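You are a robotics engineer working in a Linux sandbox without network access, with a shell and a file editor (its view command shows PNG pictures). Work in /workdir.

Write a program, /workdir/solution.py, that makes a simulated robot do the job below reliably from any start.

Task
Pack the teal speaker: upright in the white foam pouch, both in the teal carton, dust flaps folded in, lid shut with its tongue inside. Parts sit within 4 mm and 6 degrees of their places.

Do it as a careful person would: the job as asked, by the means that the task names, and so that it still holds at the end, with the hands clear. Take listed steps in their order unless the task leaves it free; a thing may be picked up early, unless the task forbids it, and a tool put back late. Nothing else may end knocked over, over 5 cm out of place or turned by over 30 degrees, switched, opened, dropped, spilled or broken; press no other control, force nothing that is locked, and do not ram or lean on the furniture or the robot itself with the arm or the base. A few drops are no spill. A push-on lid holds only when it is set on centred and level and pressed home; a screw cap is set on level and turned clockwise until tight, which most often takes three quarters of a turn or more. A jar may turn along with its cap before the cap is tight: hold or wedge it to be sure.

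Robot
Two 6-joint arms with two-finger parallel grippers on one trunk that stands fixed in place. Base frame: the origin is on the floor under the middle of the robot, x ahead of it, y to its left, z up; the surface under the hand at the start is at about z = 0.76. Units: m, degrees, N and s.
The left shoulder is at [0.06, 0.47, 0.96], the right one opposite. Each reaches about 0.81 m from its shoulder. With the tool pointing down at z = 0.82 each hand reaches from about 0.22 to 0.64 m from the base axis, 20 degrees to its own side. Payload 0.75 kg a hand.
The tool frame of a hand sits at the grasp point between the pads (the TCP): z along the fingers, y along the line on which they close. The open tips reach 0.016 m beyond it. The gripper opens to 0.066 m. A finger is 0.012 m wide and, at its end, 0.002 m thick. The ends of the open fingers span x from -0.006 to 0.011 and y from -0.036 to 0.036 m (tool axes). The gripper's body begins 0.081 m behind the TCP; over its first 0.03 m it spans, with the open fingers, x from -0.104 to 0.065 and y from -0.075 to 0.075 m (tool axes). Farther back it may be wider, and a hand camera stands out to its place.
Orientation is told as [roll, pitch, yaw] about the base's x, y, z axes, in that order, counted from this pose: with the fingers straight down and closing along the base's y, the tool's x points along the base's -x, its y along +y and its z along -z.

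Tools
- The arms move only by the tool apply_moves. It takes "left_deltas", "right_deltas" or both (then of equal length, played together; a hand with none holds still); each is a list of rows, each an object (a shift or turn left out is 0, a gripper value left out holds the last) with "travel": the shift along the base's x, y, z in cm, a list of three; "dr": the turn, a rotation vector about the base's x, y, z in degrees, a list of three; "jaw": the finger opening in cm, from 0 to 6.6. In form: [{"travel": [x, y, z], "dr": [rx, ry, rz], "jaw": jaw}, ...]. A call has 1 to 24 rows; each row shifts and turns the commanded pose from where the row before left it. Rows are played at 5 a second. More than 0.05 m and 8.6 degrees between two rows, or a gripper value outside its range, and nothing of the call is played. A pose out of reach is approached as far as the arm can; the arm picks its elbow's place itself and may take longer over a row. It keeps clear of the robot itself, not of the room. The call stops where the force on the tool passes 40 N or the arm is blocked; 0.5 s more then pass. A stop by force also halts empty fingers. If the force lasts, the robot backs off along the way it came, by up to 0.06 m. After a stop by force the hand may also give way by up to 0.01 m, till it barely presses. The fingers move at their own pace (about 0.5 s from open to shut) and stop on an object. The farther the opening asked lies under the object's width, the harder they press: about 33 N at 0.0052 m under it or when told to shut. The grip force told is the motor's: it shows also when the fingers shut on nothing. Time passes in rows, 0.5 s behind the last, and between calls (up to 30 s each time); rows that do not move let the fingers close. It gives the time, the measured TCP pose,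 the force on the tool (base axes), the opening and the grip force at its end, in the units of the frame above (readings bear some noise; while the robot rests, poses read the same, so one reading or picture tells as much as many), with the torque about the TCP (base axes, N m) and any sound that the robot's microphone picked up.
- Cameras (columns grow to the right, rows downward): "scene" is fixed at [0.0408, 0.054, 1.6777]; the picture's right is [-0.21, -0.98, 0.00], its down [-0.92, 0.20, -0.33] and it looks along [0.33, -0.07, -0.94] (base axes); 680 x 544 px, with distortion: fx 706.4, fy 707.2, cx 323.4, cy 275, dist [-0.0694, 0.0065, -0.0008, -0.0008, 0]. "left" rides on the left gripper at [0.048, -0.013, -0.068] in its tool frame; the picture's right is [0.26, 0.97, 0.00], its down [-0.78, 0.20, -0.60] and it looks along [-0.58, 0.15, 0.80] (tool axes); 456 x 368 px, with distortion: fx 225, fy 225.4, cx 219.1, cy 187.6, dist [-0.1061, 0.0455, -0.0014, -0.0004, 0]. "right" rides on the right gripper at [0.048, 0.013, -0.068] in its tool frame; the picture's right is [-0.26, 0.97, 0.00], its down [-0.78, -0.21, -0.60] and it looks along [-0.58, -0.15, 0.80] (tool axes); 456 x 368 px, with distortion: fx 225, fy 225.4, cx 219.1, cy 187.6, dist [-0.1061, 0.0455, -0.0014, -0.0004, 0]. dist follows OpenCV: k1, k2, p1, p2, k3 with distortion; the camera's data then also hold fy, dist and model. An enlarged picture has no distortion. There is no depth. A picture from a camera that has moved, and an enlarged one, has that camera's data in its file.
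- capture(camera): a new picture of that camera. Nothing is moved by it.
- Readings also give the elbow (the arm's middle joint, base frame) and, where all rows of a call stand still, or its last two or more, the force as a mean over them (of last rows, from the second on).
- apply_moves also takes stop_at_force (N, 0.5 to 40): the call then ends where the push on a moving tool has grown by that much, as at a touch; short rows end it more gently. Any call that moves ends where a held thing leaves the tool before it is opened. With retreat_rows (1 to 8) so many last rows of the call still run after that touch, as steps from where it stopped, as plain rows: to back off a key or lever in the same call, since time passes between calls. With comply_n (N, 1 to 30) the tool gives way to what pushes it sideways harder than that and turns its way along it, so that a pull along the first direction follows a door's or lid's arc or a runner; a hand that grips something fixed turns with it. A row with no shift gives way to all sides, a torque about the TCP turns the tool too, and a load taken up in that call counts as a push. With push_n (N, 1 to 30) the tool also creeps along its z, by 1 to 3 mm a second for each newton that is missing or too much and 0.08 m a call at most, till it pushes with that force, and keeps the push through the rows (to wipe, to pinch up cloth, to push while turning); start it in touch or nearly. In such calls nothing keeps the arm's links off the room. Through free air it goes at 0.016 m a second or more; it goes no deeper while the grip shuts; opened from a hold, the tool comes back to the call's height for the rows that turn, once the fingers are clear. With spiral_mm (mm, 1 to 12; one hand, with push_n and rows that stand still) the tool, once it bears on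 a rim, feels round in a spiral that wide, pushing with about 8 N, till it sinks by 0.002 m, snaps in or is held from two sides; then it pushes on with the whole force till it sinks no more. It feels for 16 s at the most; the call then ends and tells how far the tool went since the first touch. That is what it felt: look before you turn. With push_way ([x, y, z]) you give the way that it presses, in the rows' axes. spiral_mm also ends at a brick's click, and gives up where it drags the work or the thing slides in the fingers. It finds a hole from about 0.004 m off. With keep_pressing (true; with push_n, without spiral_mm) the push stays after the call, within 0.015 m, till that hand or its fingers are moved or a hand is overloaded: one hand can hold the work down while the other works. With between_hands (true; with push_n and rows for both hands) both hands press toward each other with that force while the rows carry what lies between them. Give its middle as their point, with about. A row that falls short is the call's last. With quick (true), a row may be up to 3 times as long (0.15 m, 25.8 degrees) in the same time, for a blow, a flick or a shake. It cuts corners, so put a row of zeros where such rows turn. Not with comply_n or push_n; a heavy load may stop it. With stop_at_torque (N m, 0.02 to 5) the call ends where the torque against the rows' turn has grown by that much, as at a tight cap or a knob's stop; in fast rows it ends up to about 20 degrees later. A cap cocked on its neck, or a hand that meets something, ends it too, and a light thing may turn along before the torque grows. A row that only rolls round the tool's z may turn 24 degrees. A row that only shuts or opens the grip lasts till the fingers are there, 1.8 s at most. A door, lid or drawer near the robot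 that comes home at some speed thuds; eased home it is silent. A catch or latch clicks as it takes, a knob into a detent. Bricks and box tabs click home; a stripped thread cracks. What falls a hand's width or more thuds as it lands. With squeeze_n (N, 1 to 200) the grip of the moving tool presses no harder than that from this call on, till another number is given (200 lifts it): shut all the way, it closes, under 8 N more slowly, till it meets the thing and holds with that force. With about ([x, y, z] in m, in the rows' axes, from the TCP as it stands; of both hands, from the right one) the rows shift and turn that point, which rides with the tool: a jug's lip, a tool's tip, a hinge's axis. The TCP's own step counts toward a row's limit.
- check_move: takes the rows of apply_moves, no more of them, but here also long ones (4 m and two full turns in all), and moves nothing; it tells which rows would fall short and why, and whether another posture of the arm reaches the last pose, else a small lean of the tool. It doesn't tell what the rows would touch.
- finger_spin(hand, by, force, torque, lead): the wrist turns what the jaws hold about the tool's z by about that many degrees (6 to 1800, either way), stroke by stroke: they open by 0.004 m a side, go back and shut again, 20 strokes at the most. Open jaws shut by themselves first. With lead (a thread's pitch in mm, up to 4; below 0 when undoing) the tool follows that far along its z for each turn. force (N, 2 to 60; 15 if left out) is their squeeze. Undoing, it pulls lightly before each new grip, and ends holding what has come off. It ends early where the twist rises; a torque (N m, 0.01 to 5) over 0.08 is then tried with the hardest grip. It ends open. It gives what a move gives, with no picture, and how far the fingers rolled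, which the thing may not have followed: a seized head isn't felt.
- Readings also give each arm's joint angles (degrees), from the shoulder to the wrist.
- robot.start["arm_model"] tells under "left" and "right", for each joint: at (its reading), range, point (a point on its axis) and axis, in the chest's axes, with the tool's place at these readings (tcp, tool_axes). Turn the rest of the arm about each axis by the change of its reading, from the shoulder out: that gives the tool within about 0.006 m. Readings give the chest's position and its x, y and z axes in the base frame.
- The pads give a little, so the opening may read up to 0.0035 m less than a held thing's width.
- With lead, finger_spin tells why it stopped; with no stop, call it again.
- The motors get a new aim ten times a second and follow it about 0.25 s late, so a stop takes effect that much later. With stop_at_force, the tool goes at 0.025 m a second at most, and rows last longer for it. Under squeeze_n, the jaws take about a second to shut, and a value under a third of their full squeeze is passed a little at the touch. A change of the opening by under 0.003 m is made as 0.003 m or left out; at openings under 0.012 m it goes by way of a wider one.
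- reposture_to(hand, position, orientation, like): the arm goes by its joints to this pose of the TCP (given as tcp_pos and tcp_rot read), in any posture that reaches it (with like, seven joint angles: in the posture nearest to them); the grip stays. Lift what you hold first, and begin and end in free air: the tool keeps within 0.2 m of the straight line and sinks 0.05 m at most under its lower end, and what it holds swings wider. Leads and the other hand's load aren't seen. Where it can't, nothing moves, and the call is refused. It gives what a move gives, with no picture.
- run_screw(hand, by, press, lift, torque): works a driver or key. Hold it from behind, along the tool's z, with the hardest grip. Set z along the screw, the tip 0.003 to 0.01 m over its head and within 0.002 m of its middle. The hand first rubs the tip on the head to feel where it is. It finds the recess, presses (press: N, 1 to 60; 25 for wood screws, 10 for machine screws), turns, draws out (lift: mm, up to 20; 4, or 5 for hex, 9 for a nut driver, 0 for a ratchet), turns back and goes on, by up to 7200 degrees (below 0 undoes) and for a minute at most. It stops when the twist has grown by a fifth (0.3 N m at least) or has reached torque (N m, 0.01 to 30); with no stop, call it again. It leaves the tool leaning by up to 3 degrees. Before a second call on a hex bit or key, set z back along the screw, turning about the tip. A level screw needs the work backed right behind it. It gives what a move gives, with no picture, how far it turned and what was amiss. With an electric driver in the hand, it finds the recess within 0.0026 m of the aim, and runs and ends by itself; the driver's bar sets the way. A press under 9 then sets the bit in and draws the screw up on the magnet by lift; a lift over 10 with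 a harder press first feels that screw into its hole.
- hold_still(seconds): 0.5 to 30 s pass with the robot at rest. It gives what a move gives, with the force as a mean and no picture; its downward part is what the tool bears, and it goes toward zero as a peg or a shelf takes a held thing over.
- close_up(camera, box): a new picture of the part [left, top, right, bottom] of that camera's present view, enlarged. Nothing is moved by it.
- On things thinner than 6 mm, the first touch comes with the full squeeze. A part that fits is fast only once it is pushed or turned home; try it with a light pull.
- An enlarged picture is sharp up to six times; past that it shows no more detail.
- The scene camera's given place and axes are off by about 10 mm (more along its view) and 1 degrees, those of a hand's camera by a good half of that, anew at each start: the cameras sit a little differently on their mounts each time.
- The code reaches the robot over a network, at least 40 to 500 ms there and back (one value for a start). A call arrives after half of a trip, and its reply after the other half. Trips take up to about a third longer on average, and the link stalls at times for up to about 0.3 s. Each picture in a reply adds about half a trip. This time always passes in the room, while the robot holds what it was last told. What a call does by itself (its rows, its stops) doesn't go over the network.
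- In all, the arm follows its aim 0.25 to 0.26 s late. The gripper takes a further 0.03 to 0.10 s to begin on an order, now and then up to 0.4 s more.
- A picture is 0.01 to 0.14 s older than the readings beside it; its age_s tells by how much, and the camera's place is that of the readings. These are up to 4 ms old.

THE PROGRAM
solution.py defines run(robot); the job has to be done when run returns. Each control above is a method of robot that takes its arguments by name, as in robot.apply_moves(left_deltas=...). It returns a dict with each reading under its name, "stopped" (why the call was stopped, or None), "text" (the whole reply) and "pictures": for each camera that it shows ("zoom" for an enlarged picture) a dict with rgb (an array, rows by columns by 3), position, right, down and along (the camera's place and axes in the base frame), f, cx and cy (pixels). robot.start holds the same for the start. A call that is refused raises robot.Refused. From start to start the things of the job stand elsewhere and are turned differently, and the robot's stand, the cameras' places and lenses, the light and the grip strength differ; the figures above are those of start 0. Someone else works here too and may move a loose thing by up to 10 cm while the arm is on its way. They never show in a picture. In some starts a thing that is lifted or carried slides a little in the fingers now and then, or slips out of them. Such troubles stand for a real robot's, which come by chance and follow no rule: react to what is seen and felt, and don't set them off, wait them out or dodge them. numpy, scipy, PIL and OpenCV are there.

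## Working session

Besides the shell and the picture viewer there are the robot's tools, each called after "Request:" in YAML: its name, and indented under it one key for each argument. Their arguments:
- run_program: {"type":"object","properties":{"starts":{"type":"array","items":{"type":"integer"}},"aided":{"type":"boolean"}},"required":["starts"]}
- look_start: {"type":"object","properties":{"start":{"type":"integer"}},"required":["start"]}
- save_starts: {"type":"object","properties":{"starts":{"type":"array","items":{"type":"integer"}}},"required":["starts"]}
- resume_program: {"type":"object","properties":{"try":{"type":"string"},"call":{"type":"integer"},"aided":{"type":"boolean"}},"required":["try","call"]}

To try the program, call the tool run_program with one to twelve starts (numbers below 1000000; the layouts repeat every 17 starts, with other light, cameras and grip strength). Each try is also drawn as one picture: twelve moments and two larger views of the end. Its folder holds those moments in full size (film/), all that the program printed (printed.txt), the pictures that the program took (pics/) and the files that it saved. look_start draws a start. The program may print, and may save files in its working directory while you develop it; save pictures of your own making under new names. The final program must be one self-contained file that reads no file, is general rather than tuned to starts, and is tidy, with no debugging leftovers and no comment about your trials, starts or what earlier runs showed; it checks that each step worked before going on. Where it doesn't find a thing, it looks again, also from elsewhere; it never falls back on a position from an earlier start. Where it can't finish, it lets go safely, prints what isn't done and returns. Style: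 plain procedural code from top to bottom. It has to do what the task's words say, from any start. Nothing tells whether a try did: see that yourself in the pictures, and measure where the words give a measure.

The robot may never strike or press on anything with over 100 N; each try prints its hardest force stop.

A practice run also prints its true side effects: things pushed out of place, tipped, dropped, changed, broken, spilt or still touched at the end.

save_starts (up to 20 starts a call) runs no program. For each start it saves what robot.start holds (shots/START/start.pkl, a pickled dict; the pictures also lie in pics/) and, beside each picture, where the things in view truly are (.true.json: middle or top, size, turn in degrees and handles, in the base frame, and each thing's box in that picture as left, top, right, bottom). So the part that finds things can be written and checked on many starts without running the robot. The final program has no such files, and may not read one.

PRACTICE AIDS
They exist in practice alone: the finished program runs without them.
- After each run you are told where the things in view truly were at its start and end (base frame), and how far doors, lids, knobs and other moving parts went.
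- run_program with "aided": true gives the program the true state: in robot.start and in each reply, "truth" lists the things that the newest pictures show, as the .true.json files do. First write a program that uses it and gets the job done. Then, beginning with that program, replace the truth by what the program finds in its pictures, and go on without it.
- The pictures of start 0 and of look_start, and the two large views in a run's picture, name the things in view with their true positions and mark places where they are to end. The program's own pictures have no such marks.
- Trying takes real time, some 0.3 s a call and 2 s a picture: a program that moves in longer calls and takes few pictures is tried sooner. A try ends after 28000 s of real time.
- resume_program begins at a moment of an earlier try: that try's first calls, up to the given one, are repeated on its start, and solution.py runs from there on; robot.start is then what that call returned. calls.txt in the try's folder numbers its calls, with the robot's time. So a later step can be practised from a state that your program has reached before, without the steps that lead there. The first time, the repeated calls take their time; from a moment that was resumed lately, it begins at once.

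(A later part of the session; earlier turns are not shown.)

```bash
cd /workdir && cat src/d_arm.py src/e_look.py
```

```text
# ---------------------------------------------------------------- arms
# The joints' readings are off by constant angles ('offset'), and the camera sits off its
# given place ('mount'). Both are found from pictures. 'hand' poses are true ones.

DOWN = np.diag([-1.0, 1.0, -1.0])
TOOL_AXES = ry(-np.pi / 2) @ DOWN
PLAY = np.array([0.30, 0.80, 0.42, 0.09, 0.12, 0.26]) * DEG    # half the friction's dead band
LOWEST = np.array([-170, -100, 26, -170, 15, -171]) * DEG
HIGHEST = np.array([170, 66, 165, 170, 122, 171]) * DEG
EASY_ELBOW = 45 * DEG                                           # a straighter arm is unsteady
OVER_ALL = 0.21                                                 # a height over all things


def forward(arm, q):
    upper, fore, tool, crank = arm['links']
    R = rz(q[0]) @ ry(q[1] + q[2] - np.pi / 2)
    wrist = arm['shoulder'] + (rz(q[0]) @ ry(q[1] + crank))[:, 2] * upper + R[:, 0] * fore
    R = R @ rx(q[3]) @ ry(q[4]) @ rx(q[5]) @ TOOL_AXES
    return frame(R, wrist + tool * R[:, 2])


def inverse(arm, T):
    """The joint angles for a tool pose; out of reach, the arm comes out stretched."""
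    upper, fore, tool, crank = arm['links']
    w = T[:3, 3] - tool * T[:3, 2] - arm['shoulder']
    d = min(norm(w), upper + fore - 1e-6)
    waist = np.arctan2(w[1], w[0])
    lift = np.arctan2(norm(w[:2]), w[2]) - np.arccos((upper**2 + d * d - fore**2) / (2 * upper * d)) - crank
    elbow = np.arccos((d * d - upper**2 - fore**2) / (2 * upper * fore)) + crank
    M = (rz(waist) @ ry(lift + elbow - np.pi / 2)).T @ T[:3, :3] @ TOOL_AXES.T
    return np.array([waist, lift, elbow, np.arctan2(M[1, 0], -M[2, 0]), np.arccos(np.clip(M[0, 0], -1, 1)),
                     np.arctan2(M[0, 1], M[0, 2])])


def tool_read(reply, side):
    R = Rotation.from_euler('xyz', reply[side + '_tcp_rot'], degrees=True).as_matrix()
    return frame(R @ DOWN, reply[side + '_tcp_pos'])


def new_arm(robot, side):
    model, chest = robot.start['arm_model'][side], np.array(robot.start['chest position'])
    shoulder, elbow, wrist = (np.array(model['point'][i]) for i in (1, 3, 5))
    crank = np.arctan2(norm((elbow - shoulder)[:2]) * np.sign((elbow - shoulder)[:2] @ (wrist - shoulder)[:2]),
                       (elbow - shoulder)[2]) - model['at'][1] * DEG
    tool, lens = tool_read(robot.start, side), robot.start['pictures'][side]
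    given = inv(tool) @ camera_of(lens)
    arm = dict(robot=robot, side=side, shoulder=np.round(chest + shoulder, 3), lens=lens,
               links=(norm(elbow - shoulder), norm(wrist - elbow), norm(model['tcp'] - wrist), crank),
               given=given, mount=given, offset=np.zeros(6), trim=np.eye(4), views=[], ready=False, held=None,
               aim=tool, sag=np.zeros(6), gap=robot.start[side + '_grip_width'])
    arm['q'] = inverse(arm, tool)
    return arm


def hand(arm, q=None):
    return forward(arm, (arm['q'] if q is None else q) + arm['offset']) @ arm['trim']


def joints_for(arm, H):
    return inverse(arm, H @ inv(arm['trim'])) - arm['offset']


def reaches(arm, H, spare=0):
    q = joints_for(arm, H)
    return bool((q > LOWEST + spare).all() and (q < HIGHEST - spare).all())


def drive(arm, path, jaw=None, touching=False, rest=0, **options):
    """Play a path of joint angles, then so many rows of rest.

    The command leads each moving joint by its friction, and by the sag that earlier moves showed.
    """
    side, start = arm['side'], arm['q']
    rows, aim, expected, way = [], arm['aim'], start, np.zeros(6)
    for q in path:
        gone = q - expected
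        way = np.sign(gone) * ((np.abs(gone) > 0.05 * DEG) | (gone * way > 0))
        last, aim, expected = aim, forward(arm, q + arm['sag'] + way * PLAY), expected + np.abs(way) * gone
        step = to_six(inv(last) @ aim)
        count = int(max(norm(step[:3]) / 0.048, norm(step[3:]) / (8.4 * DEG))) + 1
        travel, spin = last[:3, :3] @ step[:3] * 100 / count, last[:3, :3] @ step[3:] / DEG / count
        rows += [dict(travel=travel.tolist(), dr=spin.tolist()) for _ in range(count)]
    rows += [{} for _ in range(rest if rows else max(rest, 1))]
    if jaw is not None:
        rows[0]['jaw'] = jaw * 100
    for first in range(0, len(rows), 24):
        reply = arm['robot'].apply_moves(**{side + '_deltas': rows[first:first + 24]}, **options)
        if reply['stopped']:
            break
    tool = tool_read(reply, side)
    arm.update(q=inverse(arm, tool), gap=reply[side + '_grip_width'], aim=tool if reply['stopped'] else aim)
    if reply['stopped']:
        raise Trouble('the %s arm was stopped: %s' % (side, reply['stopped']))
    if not touching:
        trust = np.interp(np.abs(expected - start).max(), [2 * DEG, 20 * DEG], [0.5, 0.9])
        arm['sag'] = np.clip(arm['sag'] + trust * (expected - arm['q']), -3 * DEG, 3 * DEG)
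    return reply


def eased(count):
    """Shares of a way that begin and end gently."""
    speed = np.minimum(1, np.minimum(np.arange(1, count + 3), np.arange(count + 2, 0, -1)) / 3)
    return np.cumsum(speed) / speed.sum()


def line_to(arm, H, step, start=None):
    """Joint angles along a straight line to the pose H, with the wrist kept within its range."""
    qa = arm['q'] if start is None else joints_for(arm, start)
    qb = joints_for(arm, H)
    A, B = hand(arm, np.r_[qa[:5], 0]), hand(arm, np.r_[qb[:5], 0])
    length = max(norm(B[:3, 3] - A[:3, 3]) / step, np.abs(qb - qa).max() / (250 * DEG * step))
    path = []
    for u in eased(int(length) + 1) if length > 0.05 else ():
        spin = (1 - u) * qa[5] + u * qb[5]
        q = joints_for(arm, blend(A, B, u))
        path.append(np.r_[q[:5], spin + q[5]])
    return path


def move(arm, poses, step=0.03, **options):
    """Go in straight lines through some poses."""
    path = []
    for start, H in zip([None, *poses], poses):
        path += line_to(arm, H, step, start)
    return drive(arm, path, **options)


def settle(arm, H, point, within=0.0008, below=0.005):
    """Correct by the readings till that point of the hand is in its place.

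    Small misses are left to the wrist, whose joints have the least friction.
    """
    for _ in range(6):
        now = hand(arm)
        miss, twist = apply(H, point) - apply(now, point), yaw_of(H @ inv(now))
        wrist = apply(now, [0, 0, -arm['links'][2]])
        lever = apply(now, point) - wrist
        swing = turn(np.cross(lever, miss * [1, 1, 0]) / (lever @ lever) - twist * unit(lever))
        goal = frame(swing, wrist) @ frame(p=-wrist) @ now
        if not -0.002 < miss[2] < below or tilt_of(H @ inv(goal)) > 1.2 * DEG:
            goal = shift(z=-np.clip(miss[2], 0, below) * (miss[2] < below)) @ H
        elif norm(miss[:2]) < within and abs(twist) < 0.5 * DEG:
            break
        drive(arm, [joints_for(arm, goal)], rest=1)


def set_jaw(arm, gap, **options):
    return drive(arm, [], jaw=gap, touching=True, rest=2, **options)


def leaned(arm, H, point, most, elbow=LOWEST[2]):
    """The pose leaned about a point of the hand till the elbow is bent that far, or None."""
    pivot = apply(H, point)
    axis = unit(np.cross(pivot - arm['shoulder'], [0, 0, 1]))
    for lean in np.linspace(0, most, int(most / (1.5 * DEG)) + 2):
        pose = frame(turn(lean * axis), pivot) @ frame(p=-pivot) @ H
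        if joints_for(arm, pose)[2] > elbow:
            return pose if reaches(arm, pose) else None
    return None


def within_reach(arm, H, point, most):
    """The pose, leaned by a share of the allowed angle for a steady arm, or by all of it for reach."""
    for share, elbow in ((0.5, EASY_ELBOW), (0.7, 35 * DEG), (1, LOWEST[2])):
        pose = leaned(arm, H, point, share * most, elbow)
        if pose is not None:
            return pose
    raise Trouble('the %s arm does not reach its work' % arm['side'])


def lowest_point(arm):
    """The foot of what the hand holds, or else its fingertips."""
    return arm['hold'][:3, 3] if arm['held'] else TIP


def lifted(arm, H, height):
    """The pose raised till its lowest point is that high over the bench."""
    point = lowest_point(arm)
    H = shift(z=max(0, TABLE + height - apply(H, point)[2])) @ H
    pose = leaned(arm, H, point, 40 * DEG, 32 * DEG)
    return H if pose is None else pose


def drawn_back(arm, distance):
    """The hand's pose drawn back along its fingers."""
    return lifted(arm, hand(arm) @ shift(z=-distance), 0)


def park(arm):
    """Take the hand out of the way and out of the scene camera's view of the work."""
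    H = frame(DOWN, [0.30, 0.50 * np.sign(arm['shoulder'][1]), 1.05])
    if norm(hand(arm)[:3, 3] - H[:3, 3]) > 0.03:
        low = apply(hand(arm), lowest_point(arm))[2] < TABLE + OVER_ALL - 0.02
        back = drawn_back(arm, 0.06 * (low and not arm['held']))
        move(arm, [back, lifted(arm, back, OVER_ALL), H], step=0.025 if arm['held'] else 0.045)


# ---------------------------------------------------------------- finding the things

FREE = [0.03] * 3 + [0.1] * 3                        # how far a fit may shift and turn a pose
STANDING = [0.03, 0.03, 0.0005, 0.002, 0.002, 0.1]
FORM_SPREAD = {'speaker': [], 'pouch': [1e-4], 'carton': [0.05] * 4}


def new_things():
    things = {name: dict(name=name, pose=None, touches=0, contents=[]) for name in BUILD}
    for name, thing in things.items():
        reshape(thing, FIRST_FORM[name])
    return things


def reshape(thing, form):
    """Give a thing its form, its mesh and points along its edges to keep clear of."""
    mesh = BUILD[thing['name']](form)
    ends = mesh['V'][mesh['E'][:, :2]]
    points = np.concatenate([ends[:, 0] + u * (ends[:, 1] - ends[:, 0]) for u in np.linspace(0, 1, 12)])
    points = points[np.unique(np.round(points / 0.008), axis=0, return_index=True)[1]]
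    thing.update(form=np.array(form), mesh=mesh, points=points)


def meshes_of(things, view, but=()):
    """The meshes of the things with a known place, as seen from a camera at that pose."""
    return [moved(thing['mesh'], inv(view) @ thing['pose']) for thing in things.values()
            if thing['pose'] is not None and thing['name'] not in but]


def find_on_bench(robot, camera, pic, view, thing):
    """Search a camera's picture of the bench for a thing; returns its pose or None."""
    name, mesh, top = thing['name'], thing['mesh'], HEIGHT[thing['name']]
    white, teal = channels(pic)[..., 0] > 0.45, channels(pic)[..., 1] > 0.3
    share = cv2.blur(np.float32(teal if name == 'speaker' else white | teal), (9, 9))
    shifts, found = grid(0.04, 0.004), []
    yaws = np.arange(0, 360 if name == 'carton' else 180, 9) * DEG
    if name == 'carton' and thing['form'][LID] < 120 * DEG:
        yaws = np.arange(-72, 73, 9) * DEG
    for x, y in itertools.product(np.arange(0.25, 0.66, 0.08), np.arange(-0.32, 0.33, 0.08)):
        T = inv(view) @ shift(x, y, TABLE)
        uv = pixels(pic, apply(T, shifts + [0, 0, top]))
        likely = (sample(share, uv[None])[0] > 0.3) & in_view(pic, uv)
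        if likely.any():
            found.append(search(pic, mesh, T, shifts[likely], yaws))
    for _, T in sorted(found, key=lambda entry: -entry[0])[:3]:
        near = enlarge(robot, camera, pic, apply(T, padded(mesh, 0.012)))
        if near is None:
            continue
        fits = [fit(near, BUILD[name], T @ flip, thing['form'], (), [0.02] * 6 + FORM_SPREAD[name])
                for flip in FLIPS[:2 if name == 'speaker' else 1]]
        T, _, quality = max(fits, key=lambda entry: entry[2])
        if quality > 0.6 and tilt_of(view @ T) < 10 * DEG:
            ray = apply(view @ T, [0, 0, top]) - view[:3, 3]
            place = view[:3, 3] + ray * (TABLE + top - view[2, 3]) / ray[2]
            return frame(rz(yaw_of(view @ T)), place - [0, 0, top])
    return None


def find_by_hand(arms, thing):
    """Search the bench for a thing from several places with the hands' cameras."""
    for arm, aside in itertools.product(arms, (0.18, 0.03)):
        R = ry(5 * DEG) @ DOWN
        H = leaned(arm, frame(R, [0.30, aside * np.sign(arm['shoulder'][1]), TABLE + 0.30]), TIP, 30 * DEG)
        if H is not None and not arm['held']:
            move(arm, [H], step=0.045, jaw=WIDE)
            pic = arm['robot'].capture(camera=arm['side'])['pictures'][arm['side']]
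            pose = find_on_bench(arm['robot'], arm['side'], pic, hand(arm) @ arm['mount'], thing)
            park(arm)
            if pose is not None:
                return pose
    raise Trouble('the %s is not in sight' % thing['name'])


def work_area(pic, things):
    """The corners of the patch of bench from its near edge to the farthest of the things."""
    feet = np.concatenate([apply(thing['pose'], rounded(*HALF_SIZE[name], 0, 0))
                           for name, thing in things.items() if thing['pose'] is not None])
    low, high = feet.min(0)[:2], feet.max(0)[:2]
    x, y = np.meshgrid(low[0] - np.arange(-0.02, 0.2, 0.002), np.arange(low[1] - 0.05, high[1] + 0.05, 0.004))
    points = apply(inv(camera_of(pic)), np.stack([x, y, np.full_like(x, TABLE)], -1))
    red = sample(cv2.GaussianBlur(np.float32(pic['rgb'][..., 0]), (0, 0), 0.8), pixels(pic, points))
    other = np.abs(np.log((red + 10) / (np.quantile(red[:, :10], 0.3) + 10))) > 0.45
    edges = x[0, np.c_[other[:, :-1], np.ones(len(x))].argmax(1)][~other[:, :8].any(1)]
    low[0] = min(low[0], np.median(edges) + 0.025) if len(edges) > 10 else low[0]
    return np.array([low - [0, 0.02], high + [0, 0.02]])


def find_fingers(arm):
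    """Find where the camera sits on the hand from the outline of the open fingers."""
    form, T = np.array([arm['gap']]), inv(arm['given'])
    pic = arm['robot'].close_up(camera=arm['side'], box=[0, 0, *arm['lens']['rgb'].shape[1::-1]])['pictures']['zoom']

    def near_tips(edges):
        return edges['P'][:, 2] > -0.025

    edges = outline(fingers_mesh(form), T, step=0.002)
    edges = pick_rows(edges, near_tips(edges))
    smooth = cv2.GaussianBlur(channels(pic)[..., 2], (0, 0), 1.2)
    slopes = np.stack([cv2.Sobel(smooth, cv2.CV_32F, 1, 0), cv2.Sobel(smooth, cv2.CV_32F, 0, 1)], -1) / 4
    shifts = grid(0.018, 0.001, axes=3)
    scores = []
    for some in np.array_split(shifts, 20):
        slope = sample(slopes, pixels(pic, apply(T, edges['P'])[None] + some[:, None]))
        across = np.abs((slope * on_screen(pic, T, edges)[1]).sum(-1))
        scores.append(np.minimum(across * (across / (norm(slope, axis=-1) + 1e-6)) ** 4, 0.06).mean(1))
    T = frame(p=shifts[np.concatenate(scores).argmax()]) @ T
    T, _, quality = fit(pic, fingers_mesh, T, form, (), [0.01] * 3 + [0.006] * 3 + [1e-6], 0.0015, near_tips)
    return inv(T), quality


def calibrate(arm):
    """Find the joints' offsets: things stand upright on the bench and stay put between views."""
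    def misses(x):
        trim, out, last = from_six(x[6:]), [x / np.repeat([1.5 * DEG, 0.001, 0.5 * DEG], [6, 3, 3])], {}
        for key, q, seen in arm['views']:
            T = forward(arm, q + x[:6]) @ trim @ arm['mount'] @ seen
            noise = 0.6 * DEG if key[0] == 'carton' else 0.3 * DEG
            out += [T[:2, 2] / noise, [(T[2, 3] - TABLE - HEIGHT[key[0]]) / 0.003]]
            if key in last:
                out.append(to_six(inv(last[key]) @ T)[[0, 1, 2, 5]] / [0.0005, 0.0005, 0.001, 0.2 * DEG])
            last[key] = T
        return np.concatenate(out)

    x = np.r_[arm['offset'], to_six(arm['trim'])]
    for scale in (8, 1.5):
        x = least_squares(misses, x, loss='cauchy', f_scale=scale, x_scale=0.01, max_nfev=15).x
    arm['offset'], arm['trim'] = x[:6], from_six(x[6:])


def hand_picture(arm, points):
    """An enlarged picture from the hand's camera round some points in the base frame."""
    if arm['held']:
        points = np.r_[points, apply(hand(arm) @ arm['hold'], padded(arm['held']['mesh'], 0.008))]
    pic = enlarge(arm['robot'], arm['side'], arm['lens'], apply(inv(hand(arm) @ arm['mount']), points))
    if pic is None:
        raise Trouble('the %s hand does not see its work' % arm['side'])
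    arm['q'] = inverse(arm, camera_of(pic) @ inv(arm['given']))
    return pic, hand(arm) @ arm['mount']


def in_hand(arm):
    """The meshes of the fingers and of what they hold, in the camera's frame."""
    meshes = [fingers_mesh([arm['gap']])]
    if arm['held']:
        meshes.append(moved(arm['held']['mesh'], arm['hold']))
    return [moved(mesh, inv(arm['mount'])) for mesh in meshes]


def has_lost_load(arm):
    return arm['held'] is not None and arm['held']['name'] != 'carton' and arm['gap'] < 0.03


def measure_hold(arm, things, pic):
    """See how the load sits in the fingers; the empty pouch gives too much to be measured."""
    thing = arm['held']
    if has_lost_load(arm):
        raise Trouble('the %s is not in the fingers' % thing['name'])
    if thing['name'] == 'speaker' or thing['name'] == 'pouch' and thing['contents']:
        others = in_hand(arm)[:1] + meshes_of(things, hand(arm) @ arm['mount'])
        spread = [0.01] * 3 + [0.05] * 3 + [0.03] * len(thing['form'])
        for slide in (0, 0.008):
            start = inv(arm['mount']) @ arm['hold'] @ shift(z=-slide)
            T, form, quality = fit(pic, BUILD[thing['name']], start, thing['form'], others, spread, 0.006)
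            if quality > 0.6:
                arm['hold'] = arm['mount'] @ T
                return reshape(thing, form)
        raise Trouble('the %s has moved in the fingers' % thing['name'])


def look(arm, things, name, doubt=0.015, spread=STANDING, needed=True):
    """Measure a standing thing with the hand's camera; doubt is how far off it may be.

    Returns the picture and the thing's pose in the camera's frame.
    """
    thing, top = things[name], HEIGHT[name]
    for doubt in (doubt, 0.07) if needed else (doubt,):
        pic, view = hand_picture(arm, apply(thing['pose'], padded(thing['mesh'], doubt)))
        if arm['held']:
            measure_hold(arm, things, pic)
        others, form = in_hand(arm) + meshes_of(things, view, but=[name]), thing['form']
        yaws = np.linspace(-1, 1, 7) * min(300 * doubt, 15) * DEG
        T = search(pic, thing['mesh'], inv(view) @ thing['pose'], grid(doubt, 0.002), yaws, others)[1]
        if name == 'carton' and not arm['held']:
            form = search_folds(pic, T, form, others + [moved(mesh, T) for mesh in thing['contents']])
        T, form, quality = fit(pic, BUILD[name], T, form, others, spread + FORM_SPREAD[name], min(doubt, 0.008))
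        if quality > 0.62 and tilt_of(view @ T) < 10 * DEG:
            break
    else:
        if needed:
            raise Trouble('the %s is not where it was seen before' % name)
        return pic, None
    if spread is FREE and quality > 0.8 and len(arm['views']) < 14:
        arm['views'].append(((name, thing['touches']), arm['q'], T @ shift(z=top)))
        calibrate(arm)
    thing['pose'] = levelled(hand(arm) @ arm['mount'] @ T, top)
    reshape(thing, form)
    return pic, T


def bearing(arm, point):
    return np.arctan2(point[1] - arm['shoulder'][1], point[0] - arm['shoulder'][0])


def viewpoint(arm, thing, yaw, distance, lean=0):
    """A pose from which the hand's camera sees a thing's top past the fingertips, or None."""
    target = apply(thing['pose'], [0, 0, HEIGHT[thing['name']]])
    sight = distance * unit(np.array([-0.25, 0, 1])) + arm['mount'][:3, 3]
    sight += np.array([-0.03, 0, 0.04]) * (thing['name'] == 'carton')
    for lean in np.arange(lean, 50 * DEG, 3 * DEG):
        R = turn(-lean * rz(bearing(arm, target))[:, 1]) @ rz(yaw) @ DOWN
        H = frame(R, target - R @ sight)
        H = shift(z=max(0, TABLE + OVER_ALL + 0.03 * np.sin(lean) - apply(H, TIP)[2])) @ H
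        if reaches(arm, H, spare=8 * DEG):
            return H
    return None


def view_from_above(arm, things, name, yaw=None, doubt=0.02):
    """Move the empty hand over a thing, turned to about that yaw, and look at it."""
    thing = things[name]
    yaw = yaw_of(hand(arm) @ frame(DOWN)) if yaw is None else yaw
    for yaw in (yaw, bearing(arm, thing['pose'][:3, 3])):
        H = viewpoint(arm, thing, yaw, 0.19)
        if H is not None:
            move(arm, [lifted(arm, hand(arm), OVER_ALL), H], step=0.04, jaw=WIDE, squeeze_n=200)
            whole = name == 'pouch' or name == 'carton' and thing['form'][:3].min() > 120 * DEG
            return look(arm, things, name, doubt, FREE if whole else STANDING)
    raise Trouble('the %s arm cannot look at the %s' % (arm['side'], name))


def get_ready(arm, things, name):
    """Calibrate an arm by looking at a thing from several sides."""
    mounts = []
    for swing, distance, lean in ((0, 0.23, 8), (-80, 0.19, 0), (-20, 0.27, 28), (80, 0.19, 0), (20, 0.18, 0)):
        yaw = bearing(arm, things[name]['pose'][:3, 3]) + swing * DEG
        H = viewpoint(arm, things[name], yaw, distance, lean * DEG)
        if H is None:
            continue
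        if not mounts:
            mounts.append(find_fingers(arm))
        move(arm, [H], step=0.04)
        if len(mounts) < 3:
            mounts.append(find_fingers(arm))
            arm['mount'] = max(mounts, key=lambda entry: entry[1])[0]
        look(arm, things, name, 0.025 if arm['views'] else 0.06, FREE)
    arm['ready'] = True
```

```bash
cd /workdir && cat src/f_plan.py src/g_carry.py
```

```text
# ---------------------------------------------------------------- planning

GRIP_DEPTH = {'speaker': 0.017, 'pouch': 0.013, 'carton': 0.014}
GRIP_LINE = {'speaker': -0.0008, 'pouch': 0, 'carton': 0.0343}     # the carton is held by its front wall
HAND_BOXES = np.array([[(-0.006, -0.041, 0.004), (0.011, 0.041, 0.016)],        # fingers
                       [(-0.013, -0.050, -0.014), (0.014, 0.050, 0.004)],
                       [(-0.023, -0.062, -0.039), (0.019, 0.062, -0.014)],
                       [(-0.030, -0.075, -0.081), (0.026, 0.075, -0.039)],
                       [(0.020, -0.035, -0.100), (0.085, 0.035, -0.052)],       # camera
                       [(-0.104, -0.075, -0.200), (0.085, 0.075, -0.081)]])     # body


def obstacles(things, but=()):
    points = [apply(thing['pose'], thing['points']) for thing in things.values()
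              if thing['pose'] is not None and thing['name'] not in but]
    return np.concatenate(points + [[(0, 0, 0)]])


def room(points, T, boxes):
    """The least distance from some points to boxes that stand at the pose T."""
    P = apply(inv(T), points)[:, None]
    return norm(np.maximum(np.maximum(boxes[:, 0] - P, P - boxes[:, 1]), 0), axis=2).min()


def box_of(thing):
    return np.array([[thing['mesh']['V'].min(0), thing['mesh']['V'].max(0)]])


def room_for(arm, points, H):
    """The room round a hand at the pose H and round what it holds."""
    load = room(points, H @ arm['hold'], box_of(arm['held'])) if arm['held'] else np.inf
    return min(load, room(points, H, HAND_BOXES))


def pose_cost(arm, points, H, point, most):
    """How awkward a working pose is; infinite where it is out of reach or too tight."""
    near = norm(H[:2, 3] - arm['shoulder'][:2]) < 0.7
    pose = leaned(arm, H, point, most, LOWEST[2] + 3 * DEG) if near else None
    gap = -1 if pose is None else room(points, pose, HAND_BOXES)
    if gap < 0.004 or not reaches(arm, pose, 3 * DEG):
        return np.inf
    q = joints_for(arm, pose)
    return (tilt_of(pose @ inv(H)) / DEG + max(0, 0.02 - gap) / 0.004
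            + (max(0, EASY_ELBOW - q[2]) / (7 * DEG)) ** 2 + (q[5] / (120 * DEG)) ** 2)


def grips(arms, things, name):
    """The ways to hold a thing across its width, as (cost, arm, the thing's pose in the hand)."""
    thing = things[name]
    if thing['pose'] is None:
        return [(0, arm, arm['hold']) for arm in arms if arm['held'] is thing]
    points, found = obstacles(things, but=[name]), []
    middle = [0, GRIP_LINE[name], HEIGHT[name] - GRIP_DEPTH[name]]
    pitches = np.array([0, -10, 10] if name == 'carton' else [0, -10, 10, -20, 20]) * DEG
    for arm, flip, pitch in itertools.product(arms, FLIPS, pitches):
        grip = frame(flip[:3, :3] @ ry(pitch) @ DOWN, middle) @ frame(p=-TIP)
        cost = pose_cost(arm, points, thing['pose'] @ grip, TIP, 5 * DEG) + abs(pitch) / (9 * DEG)
        found += [(cost, arm, inv(grip))] if cost < np.inf else []
    return found


def best_way(options, points, places, heights):
    """The cheapest of some grips to bring a thing down at one of some places, as (cost, arm, hold, place)."""
    best = (np.inf, None, None, None)
    for (cost, arm, hold), place in itertools.product(options, places):
        for height, most, weight in zip(heights, (6 * DEG, 1.5 * DEG), (0.4, 1)):
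            if cost < best[0]:
                cost += weight * pose_cost(arm, points, place @ shift(z=height) @ inv(hold), hold[:3, 3], most)
        if cost < best[0]:
            best = (cost, arm, hold, place)
    return best


def way_into(arms, things, name, container):
    rim, places = HEIGHT[container], [things[container]['pose'] @ flip for flip in FLIPS]
    return best_way(grips(arms, things, name), obstacles(things, but=[name, container]), places,
                    (rim + 0.006, rim + GRIP_DEPTH[name] - HEIGHT[name]))


def transfers(things):
    return [pair for pair in (('speaker', 'pouch'), ('pouch', 'carton')) if pair[0] in things]


def hitch(arms, things):
    """How awkward the transfers that remain are; one that no arm can make counts heavily."""
    return sum(min(way_into(arms, things, *pair)[0], limit) for pair, limit in zip(transfers(things), (60, 16)))


def free_places(arms, things, area, name):
    """Free places for a thing on the bench, those that both arms reach well first."""
    points, found = obstacles(things, but=[name]) * [1, 1, 0] + [0, 0, TABLE], []
    for yaw in np.arange(0, 360 if name == 'carton' else 180, 30) * DEG:
        half = np.abs(rz(yaw)[:2, :2]) @ HALF_SIZE[name]
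        for x, y in itertools.product(*map(np.arange, area[0] + half, area[1] - half, (0.02, 0.02))):
            place = frame(rz(yaw), [x, y, TABLE])
            gap = room(points, place, box_of(things[name]))
            far = max(norm((place[:3, 3] - arm['shoulder'])[:2]) for arm in arms)
            if gap > 0.02:
                found.append((max(far, 0.52) + max(0, 0.055 - gap), place))
    return [place for _, place in sorted(found, key=lambda entry: entry[0])]


def way_aside(arms, things, area, name):
    """The best place to set a thing down for what follows, as (cost, arm, hold, place)."""
    options, points = grips(arms, things, name), obstacles(things, but=[name])
    best, tried = (np.inf, None, None, None), 0
    for place in free_places(arms, things, area, name) if options else ():
        places = [place] if name == 'carton' else [place @ flip for flip in FLIPS]
        cost, arm, hold, place = best_way(options, points, places, (0.02, 0))
        if cost < np.inf:
            cost = cost / 2 + hitch(arms, dict(things, **{name: dict(things[name], pose=place)}))
            best, tried = min(best, (cost, arm, hold, place), key=lambda entry: entry[0]), tried + 1
        if tried > (20 if best[0] < 8 else 120):
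            break
    return best


def next_move(arms, things, area):
    """What to carry next, as (name, arm, hold, goal); the goal is a container's name or a place."""
    name, container = transfers(things)[0]
    held, moves = [arm['held']['name'] for arm in arms if arm['held']], []
    if held in ([], [name]):
        cost, arm, hold, _ = way_into(arms, things, name, container)
        if arm and (held or cost < 8):
            return name, arm, hold, container
        moves += [(hitch(arms, things), name, arm, hold, container)] if arm else []
    for other in held or [other for other in ('pouch', 'speaker', 'carton') if other in things]:
        if not moves or min(move[0] for move in moves) > 14:
            cost, arm, hold, place = way_aside(arms, things, area, other)
            moves += [(cost + 4 + 3 * things[other]['touches'] ** 0.5, other, arm, hold, place)] if arm else []
    if not moves:
        raise Trouble('no arm can bring the %s to the %s' % (name, container))
    return min(moves, key=lambda entry: entry[0])[1:]


# ---------------------------------------------------------------- picking and placing

CARRY_HEIGHTS = (0.11, 0.135, 0.16, 0.19)
SEAT = 0.004                                                         # the height of a container's floor
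OPENING = {'speaker': WIDE, 'pouch': WIDE, 'carton': 0.026}
RELEASE = {'speaker': 0.057, 'pouch': WIDE, 'carton': 0.020}


def travel(arm, things, H, heights, **options):
    """Go to the pose H at the lowest of some heights that clears the things."""
    points = obstacles(things)
    for height in heights:
        via = [lifted(arm, hand(arm), height), lifted(arm, H, height)]
        if all(room_for(arm, points, hand(arm, q)) > 0.01 for q in line_to(arm, via[1], 0.015, via[0])):
            break
    move(arm, [*via, H], step=0.025 if arm['held'] else 0.035, **options)


def lower(arm, above, H, point):
    """Go down from one pose to another; if something is in the way, come back and return False."""
    now, sag = hand(arm), arm['sag']
    goal = frame((now @ inv(above))[:3, :3], apply(H, point)) @ frame(p=-apply(H, point)) @ H
    for _ in range(2):
        move(arm, [goal], step=0.012)
        if apply(hand(arm), point)[2] < apply(H, point)[2] + 0.006:
            return True
    arm['sag'] = sag
    move(arm, [now])
    return False


def pick(arm, things, name, hold):
    """Take a thing so that it has the pose 'hold' in the hand."""
    thing, entry = things[name], GRIP_DEPTH[name] + 0.006

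    def over(rise, lean):
        return within_reach(arm, shift(z=rise) @ thing['pose'] @ inv(hold), TIP, lean * DEG)

    view_from_above(arm, things, name, yaw_of(thing['pose'] @ inv(hold) @ frame(DOWN)), doubt=0.03)
    move(arm, [over(entry + 0.015, 16)], jaw=OPENING[name])
    for _ in range(3):
        look(arm, things, name, doubt=0.008, needed=name != 'carton')
        above = over(entry, 10)
        move(arm, [above], step=0.015)
        settle(arm, above, TIP, within=0.0007 if name == 'pouch' else 0.002)
        if lower(arm, above, over(0, 8), TIP):
            break
    else:
        raise Trouble('the fingers do not get round the %s' % name)
    settle(arm, over(0, 8), TIP, within=0.0015 if name == 'pouch' else 0.003, below=0.003)
    set_jaw(arm, 0, squeeze_n=3 if name == 'pouch' and not thing['contents'] else 25)
    arm.update(held=thing, hold=inv(hand(arm)) @ thing['pose'])
    thing.update(pose=None, touches=thing['touches'] + 1)
    if name == 'pouch' and thing['contents']:
        reshape(thing, [0.92])
    move(arm, [lifted(arm, hand(arm), 0.02)], step=0.012)
    if has_lost_load(arm):
        raise Trouble('the %s is not in the fingers' % name)


def let_go(arm):
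    """Ease the grip, open the fingers a little and rise; returns the load's last pose."""
    thing, pose = arm['held'], hand(arm) @ arm['hold']
    if thing['name'] != 'carton':
        set_jaw(arm, 0, squeeze_n=3)
        reshape(thing, FIRST_FORM[thing['name']])
    set_jaw(arm, RELEASE[thing['name']])
    arm['held'] = None
    move(arm, [lifted(arm, hand(arm), apply(hand(arm), TIP)[2] - TABLE + 0.04)], step=0.015)
    return pose


def load_at(arm, pose, lean):
    return within_reach(arm, pose @ inv(arm['hold']), arm['hold'][:3, 3], lean * DEG)


def set_down(arm, things, place):
    """Stand the load on the bench."""
    thing = arm['held']
    travel(arm, things, load_at(arm, shift(z=0.02) @ place, 10), (0.02, *CARRY_HEIGHTS))
    measure_hold(arm, things, hand_picture(arm, np.zeros((0, 3)))[0])
    move(arm, [load_at(arm, shift(z=-0.001) @ place, 3)], step=0.008, touching=True)
    pose = let_go(arm)
    thing['pose'] = frame(rz(yaw_of(pose)), [*pose[:2, 3], TABLE])
    view_from_above(arm, things, thing['name'])


def side_view(arm, things, container, H):
    """The pose beside H from which the camera best fixes a container's place, past the load."""
    thing, points, found = things[container], obstacles(things), []
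    for aside, back, height in itertools.product((-0.115, -0.085, 0.085, 0.115), (-0.005, 0.025), (0.11, 0.15, 0.19)):
        V = lifted(arm, frame(p=H[:3, :2] @ [back, aside] * [1, 1, 0]) @ H, height)
        if reaches(arm, V) and room_for(arm, points, V) > 0.012:
            T = inv(V @ arm['mount']) @ thing['pose']
            edges = outline(thing['mesh'], T, in_hand(arm), step=0.005)
            seen = is_strong(edges) & in_view(arm['lens'], pixels(arm['lens'], apply(T, edges['P'])), 12)
            rows = np.c_[edges['N'][:, :2], np.cross(edges['P'], edges['N'])[:, 2] / 0.03][seen]
            firmness = np.linalg.eigvalsh(rows.T @ rows)[0]
            found.append((np.sqrt(abs(firmness)) - tilt_of(V @ inv(H)) / (15 * DEG) - 8 * height, V))
    if not found:
        raise Trouble('there is no view of the %s' % container)
    return max(found, key=lambda entry: entry[0])[1]


def put_into(arm, things, container):
    """Lower the load into a container till the fingertips are at the rim, and let it go."""
    thing, target, rim = arm['held'], things[container], HEIGHT[container]
    place = way_into([arm], things, thing['name'], container)[3]
    if place is None:
        raise Trouble('the %s arm does not reach the %s' % (arm['side'], container))
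    flip = inv(target['pose']) @ place

    def at(height, lean):
        return load_at(arm, target['pose'] @ flip @ shift(z=height), lean)

    def deepest():
        tips = apply(inv(arm['hold']), TIP + [(-0.005, 0, 0), (0.005, 0, 0)])
        return at(rim + 0.004 - tips[:, 2].min(), 3)

    travel(arm, things, side_view(arm, things, container, at(rim + 0.018, 15)), CARRY_HEIGHTS)
    look(arm, things, container, doubt=0.025)
    travel(arm, things, at(rim + 0.018, 15), CARRY_HEIGHTS)
    for _ in range(3):
        look(arm, things, container, doubt=0.004, needed=False)
        foot, above = arm['hold'][:3, 3], at(rim + 0.008, 8)
        move(arm, [above])
        settle(arm, above, foot, within=0.0012)
        if lower(arm, above, at(rim - 0.012, 6), foot):
            break
    else:
        raise Trouble('the %s does not enter the %s' % (thing['name'], container))
    target['touches'] += 1
    if not lower(arm, at(rim - 0.012, 6), shift(z=0.004) @ deepest(), foot):
        raise Trouble('the %s sticks in the %s' % (thing['name'], container))
    look(arm, things, container, doubt=0.004, needed=False)
    settle(arm, deepest(), arm['hold'][:3, 3], within=0.001)
    let_go(arm)
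    thing['pose'] = target['pose'] @ flip @ shift(z=SEAT)
    check_seat(arm, things, thing['name'], container)


def check_seat(arm, things, name, container):
    """See that a thing sits in its container; from then on it counts as a part of it."""
    thing, target = things[name], things[container]
    seat = inv(target['pose']) @ thing['pose']
    thing['pose'] = None
    pic, T = view_from_above(arm, things, container)
    others = [*in_hand(arm), moved(target['mesh'], T)]
    U, _, quality = fit(pic, BUILD[name], T @ seat, thing['form'], others, STANDING + FORM_SPREAD[name], 0.004,
                        lambda edges: (edges['high'] >= TEAL) & (edges['P'][:, 2] > HEIGHT[name] - 0.01))
    if quality < 0.5:
        raise Trouble('the %s is not seen in the %s' % (name, container))
    seat = inv(T) @ U
    target['contents'] += [moved(mesh, seat) for mesh in (thing['mesh'], *thing['contents'])]
    target['seat'] = seat
    del things[name]
```

```bash
cd /workdir && cat src/h_fold.py src/z_run.py
```

```text
# ---------------------------------------------------------------- shutting the carton
# The carton stands with its front towards the left arm. The right arm works from behind it.
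# Places in this part are in the carton's frame.

LAP = 0.012                      # how far a fingertip reaches past the free edge that it pushes
STROKE_GAP = 0.036
TUCK_LEAN = 38 * DEG             # the back of a finger then stands nearly upright
TUCK_FROM, TUCK_TO = np.array([0, 0.048, 0.135]), np.array([0, 0.0305, 0.122])
SHUT = 2.5 * DEG


def tips_at(place, point, yaw=0, lean=0):
    """The hand's pose with its fingertips at a point, turned by yaw and leaned to the carton's front."""
    return place @ frame(rx(-lean) @ rz(yaw) @ DOWN, point) @ frame(p=-TIP)


def on_lid(radius, angle, over=0):
    return np.array([0, *LID_HINGE]) + rx(angle) @ [0, radius, over]


def follow(arm, poses, **options):
    """Pass through some poses, one to a row, while touching the carton."""
    poses = [within_reach(arm, H, TIP, 15 * DEG) for H in poses]
    drive(arm, [joints_for(arm, H) for H in poses], touching=True, **options)


def approach(arm, things, H, away, jaw):
    """Go to the pose H by way of a pose that far away from it."""
    H = within_reach(arm, H, TIP, 15 * DEG)
    travel(arm, things, lifted(arm, shift(*away) @ H, 0), OVER_ALL + np.array([0, 0.03, 0.06]), jaw=jaw)
    move(arm, [H], step=0.02)
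    settle(arm, H, TIP, within=0.0025, below=0.003)


def expect(carton, **angles):
    """Note the angles, in degrees, that the folds should have now."""
    folds = carton['form'].copy()
    for part, angle in angles.items():
        folds[{'flaps': list(FLAPS), 'lid': LID, 'tongue': TONGUE}[part]] = angle * DEG
    reshape(carton, folds)
    carton['touches'] += 1


def fold_flap(arm, things, part):
    """Get behind a dust flap with the inside of one finger, lift it over and press it down."""
    carton, end = things['carton'], (1, -1)[part]
    start = max(carton['form'][part] + 3 * DEG, np.pi / 2)
    way = [(FLAP_LENGTH * np.cos(a), FLAP_LENGTH * np.sin(a) - LAP - 0.01 * (a - np.pi / 2))
           for a in np.arange(start, np.pi / 2, -7.5 * DEG)]
    way += [(FLAP_LENGTH - LAP) * np.array([np.cos(a), np.sin(a)]) for a in np.linspace(np.pi / 2, 0, 13)]
    way = [(way[0][0] - 0.008, way[0][1]), *way]
    poses = [tips_at(carton['pose'], [end * (FLAP_HINGE[0] - inward - STROKE_GAP / 2), -0.004, FLAP_HINGE[1] + up],
                     -np.pi / 2) for inward, up in way]
    approach(arm, things, poses[0], (0, 0, 0.04), STROKE_GAP)
    follow(arm, poses[1:], rest=3)


def raise_lid(arm, things):
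    """Pinch the tongue and swing the lid up by it.

    This also opens the tongue's crease, so that the tongue will press on the front wall and hold the lid.
    """
    carton = things['carton']
    angles = np.arange(carton['form'][LID], 84 * DEG, -4 * DEG)
    poses = [tips_at(carton['pose'], on_lid(LID_LENGTH, a) + [0, 0, 0.002], lean=max(0, 125 * DEG - a))
             for a in angles]
    approach(arm, things, poses[0], (0, 0, 0.035), STROKE_GAP)
    set_jaw(arm, 0, squeeze_n=10)
    follow(arm, poses[1:], rest=10)
    set_jaw(arm, 0.05)
    expect(carton, lid=105, tongue=52)
    move(arm, [drawn_back(arm, 0.05)])


def pusher_pose(place, angle):
    return tips_at(place, on_lid(0.048, angle, 0.005), np.pi / 2, -60 * DEG)


def push_lid(arm, angle):
    """Take the shut fingers along the lid's arc to that angle."""
    angles = np.linspace(arm['at'], angle, int(abs(arm['at'] - angle) / (4 * DEG)) + 2)[1:]
    follow(arm, [pusher_pose(arm['carton'], a) for a in angles])
    arm['at'] = angle


def get_behind_lid(arm, things):
    """Bring the pushing hand to the outside of the lid; it keeps its own measure of the carton."""
    carton = things['carton']
    pose, form = carton['pose'], carton['form']
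    view_from_above(arm, things, 'carton', yaw_of(pose) + np.pi / 2, doubt=0.03)
    arm.update(carton=carton['pose'], at=max(form[LID] + 14 * DEG, 45 * DEG))
    approach(arm, things, pusher_pose(arm['carton'], arm['at']), (0, -0.06, 0.025), 0.0)
    carton['pose'] = pose
    reshape(carton, form)


def lower_lid(front, rear, things):
    """Hold both dust flaps down while the lid comes over them; sprung up, they would jam it."""
    def holding(y, rise):
        return tips_at(things['carton']['pose'], [0, y, 0.1205 + rise], -np.pi / 2, 60 * DEG)

    approach(front, things, holding(0.015, 0.032), (0, 0.085, 0.03), WIDE)
    move(front, [holding(0.015, 0)], step=0.012, touching=True)
    push_lid(rear, 46 * DEG)
    expect(things['carton'], flaps=5, lid=46)
    move(front, [holding(0.05, 0.008), holding(0.08, 0.012), holding(0.11, 0.05)], step=0.015)


def tucking(things, point):
    return tips_at(things['carton']['pose'], point, lean=TUCK_LEAN)


def watch_lid(front, things, doubt=0.006):
    """Look from the tucking hand; returns the lid's angle and the fingertips' place."""
    _, T = look(front, things, 'carton', doubt, [0.01, 0.01, 0.003, 0.01, 0.01, 0.05])
    things['carton']['pose'] = hand(front) @ front['mount'] @ T
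    return things['carton']['form'][LID], apply(inv(front['mount'] @ T), TIP)


def tuck_tongue(front, rear, things):
    """Bend the tongue in with the back of a finger, and lower the lid till the tongue is behind the wall."""
    move(front, [tucking(things, TUCK_FROM)], step=0.012)
    settle(front, tucking(things, TUCK_FROM), TIP, within=0.0015, below=0.002)
    move(front, [tucking(things, TUCK_TO + [0, 0.001, 0.001])], step=0.004, touching=True)
    for _ in range(4):
        lid, tips = watch_lid(front, things)
        miss = TUCK_TO - tips
        if abs(miss[1]) < 0.0012 and abs(miss[2]) < 0.003:
            break
        settle(front, tucking(things, tips + miss * [0, 1, 1]), TIP, below=0.002)
    for _ in range(3):
        push_lid(rear, max(rear['at'] - lid + 5 * DEG, -12 * DEG))
        expect(things['carton'], lid=7, tongue=100)
        lid = watch_lid(front, things)[0]
        if lid < 10 * DEG:
            break
    move(front, [tucking(things, TUCK_FROM + [0, 0.008, 0.004])], step=0.008)
    return lid


def shut_lid(front, rear, things):
    """Tuck the tongue in and press the lid home, till it stays shut."""
    carton, held_at = things['carton'], 26 * DEG
    push_lid(rear, held_at)
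    expect(carton, lid=min(26, carton['form'][LID] / DEG))
    travel(front, things, tucking(things, TUCK_FROM + [0, 0.015, 0.012]), (0.16, OVER_ALL), jaw=0.0, squeeze_n=10)
    lid = watch_lid(front, things, doubt=0.012)[0]
    if lid > 45 * DEG:
        raise Trouble('the lid does not come down')
    for attempt in range(4):
        if lid > 12 * DEG:
            if lid > 28 * DEG or attempt == 0 and lid < 23 * DEG:
                held_at -= np.clip(lid - 25 * DEG, -6 * DEG, 8 * DEG)
            push_lid(rear, held_at)
            lid = tuck_tongue(front, rear, things)
            push_lid(rear, max(rear['at'] - lid - 5 * DEG, -14 * DEG))
        else:
            push_lid(rear, -(8 + 2 * attempt) * DEG)
        push_lid(rear, held_at)
        expect(carton, lid=0, tongue=88)
        front['robot'].hold_still(seconds=3)
        lid = watch_lid(front, things)[0]
        if lid < SHUT:
            return
    raise Trouble('the lid does not stay shut')


def shut_carton(arms, things):
    """Make the folds that are still to be made, and look at the carton after each."""
    (front, rear), carton = arms, things['carton']
    for _ in range(3):
        flaps = [part for part in FLAPS if carton['form'][part] > 70 * DEG]
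        if not flaps or carton['form'][LID] < 75 * DEG:
            break
        for part in flaps:
            fold_flap(front, things, part)
        expect(carton, flaps=42)
        view_from_above(front, things, 'carton', yaw_of(carton['pose']))
    else:
        raise Trouble('the dust flaps do not stay folded')
    if carton['form'][LID] > 120 * DEG:
        raise_lid(front, things)
        view_from_above(front, things, 'carton', yaw_of(carton['pose']))
        if carton['form'][LID] > 120 * DEG:
            raise Trouble('the lid was not raised')
    park(front)
    get_behind_lid(rear, things)
    if carton['form'][LID] > 58 * DEG:
        lower_lid(front, rear, things)
    shut_lid(front, rear, things)


# ---------------------------------------------------------------- the job

def distance(arm, thing):
    return norm((thing['pose'][:3, 3] - arm['shoulder'])[:2])


def make_ready(arms, arm, things):
    """Clear the way for an arm, and calibrate it if this is its first turn."""
    for other in arms:
        if other is not arm:
            park(other)
    if not arm['ready']:
        names = [name for name in things if name != 'speaker' and things[name]['pose'] is not None]
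        get_ready(arm, things, min(names, key=lambda name: distance(arm, things[name]) - 0.15 * (name == 'pouch')))


def withdraw(arms):
    """Open the fingers that hold nothing, or only the carton's card, and park both hands."""
    for arm in arms:
        drive(arm, [], touching=True)
        if has_lost_load(arm):
            reshape(arm['held'], FIRST_FORM[arm['held']['name']])
            arm['held'] = None
        if arm['held'] and arm['held']['name'] == 'carton':
            move(arm, [shift(z=TABLE - apply(hand(arm), lowest_point(arm))[2]) @ hand(arm)], step=0.01, touching=True)
            arm['held'] = None
        if not arm['held'] and arm['gap'] < 0.01:
            set_jaw(arm, 0.014)
        park(arm)
        if not arm['held'] and arm['gap'] < 0.06:
            set_jaw(arm, WIDE, squeeze_n=200)


def take_stock(robot, arms, things, bench):
    """Find every thing that no hand holds; the first look of a hand shows the scene camera's error."""
    withdraw(arms)
    pic = robot.capture(camera='scene')['pictures']['scene']
    view = shift(*bench['error']) @ camera_of(pic)
    for thing in things.values():
        if all(arm['held'] is not thing for arm in arms):
            pose = find_on_bench(robot, 'scene', pic, view, thing)
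            thing.update(pose=find_by_hand(arms, thing) if pose is None else pose, touches=thing['touches'] + 1)
    if bench['area'] is None:
        area, sighted = work_area(pic, things), things['pouch']['pose']
        make_ready(arms, min(arms, key=lambda arm: distance(arm, things['pouch'])), things)
        error = (things['pouch']['pose'] - sighted)[:2, 3]
        for name in ('speaker', 'carton'):
            things[name]['pose'] = shift(*error) @ things[name]['pose']
        bench.update(area=area + error, error=error)


def carry(arms, things, name, arm, hold, goal):
    """Bring a thing into a container or to a place."""
    make_ready(arms, arm, things)
    if not arm['held']:
        pick(arm, things, name, hold)
    if isinstance(goal, str):
        put_into(arm, things, goal)
    else:
        set_down(arm, things, goal)


def stand_carton(arms, things, area):
    """Stand the loaded carton where both arms can work on its lid."""
    carton, place = things['carton'], shift(max(0.35, area[0, 0] + 0.07), 0.10, TABLE)
    for _ in range(3):
        off = to_six(inv(place) @ carton['pose'])
        if norm(off[:2]) < 0.035 and abs(off[5]) < 12 * DEG or carton['form'][LID] < 120 * DEG:
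            break
        way = best_way(grips(arms, things, 'carton'), obstacles({}), [place], (0.02, 0))
        way = way if way[1] else way_aside(arms, things, area, 'carton')
        if way[1] is None:
            raise Trouble('no arm can move the carton')
        carry(arms, things, 'carton', *way[1:])
    for arm in arms[::-1]:
        make_ready(arms, arm, things)
    view_from_above(arms[0], things, 'carton', yaw_of(carton['pose']), doubt=0.03)


def give_up(arms, things, area):
    """Set down what a hand still holds, and tell what is not done."""
    for arm in arms:
        if arm['held'] and not has_lost_load(arm):
            place = way_aside([arm], things, area, arm['held']['name'])[3]
            if place is not None:
                set_down(arm, things, place)


def run(robot):
    arms, things = [new_arm(robot, side) for side in ('left', 'right')], new_things()
    bench, done = dict(area=None, error=np.zeros(2)), False
    for _ in range(8):
        try:
            take_stock(robot, arms, things, bench)
            for _ in range(6):
                if transfers(things):
                    carry(arms, things, *next_move(arms, things, bench['area']))
            if transfers(things):
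                raise Trouble('the things were moved about to no end')
            stand_carton(arms, things, bench['area'])
            shut_carton(arms, things)
            done = True
            break
        except (Trouble, robot.Refused) as trouble:
            print('Going on from a new look:', trouble)
    try:
        give_up(arms, things, bench['area'])
        withdraw(arms)
    except (Trouble, robot.Refused) as trouble:
        print('The hands are not clear:', trouble)
    if not done:
        undone = ['the %s is not in the %s' % pair for pair in transfers(things)]
        print('Not done: ' + ', '.join(undone + ['the carton is not shut']))
```

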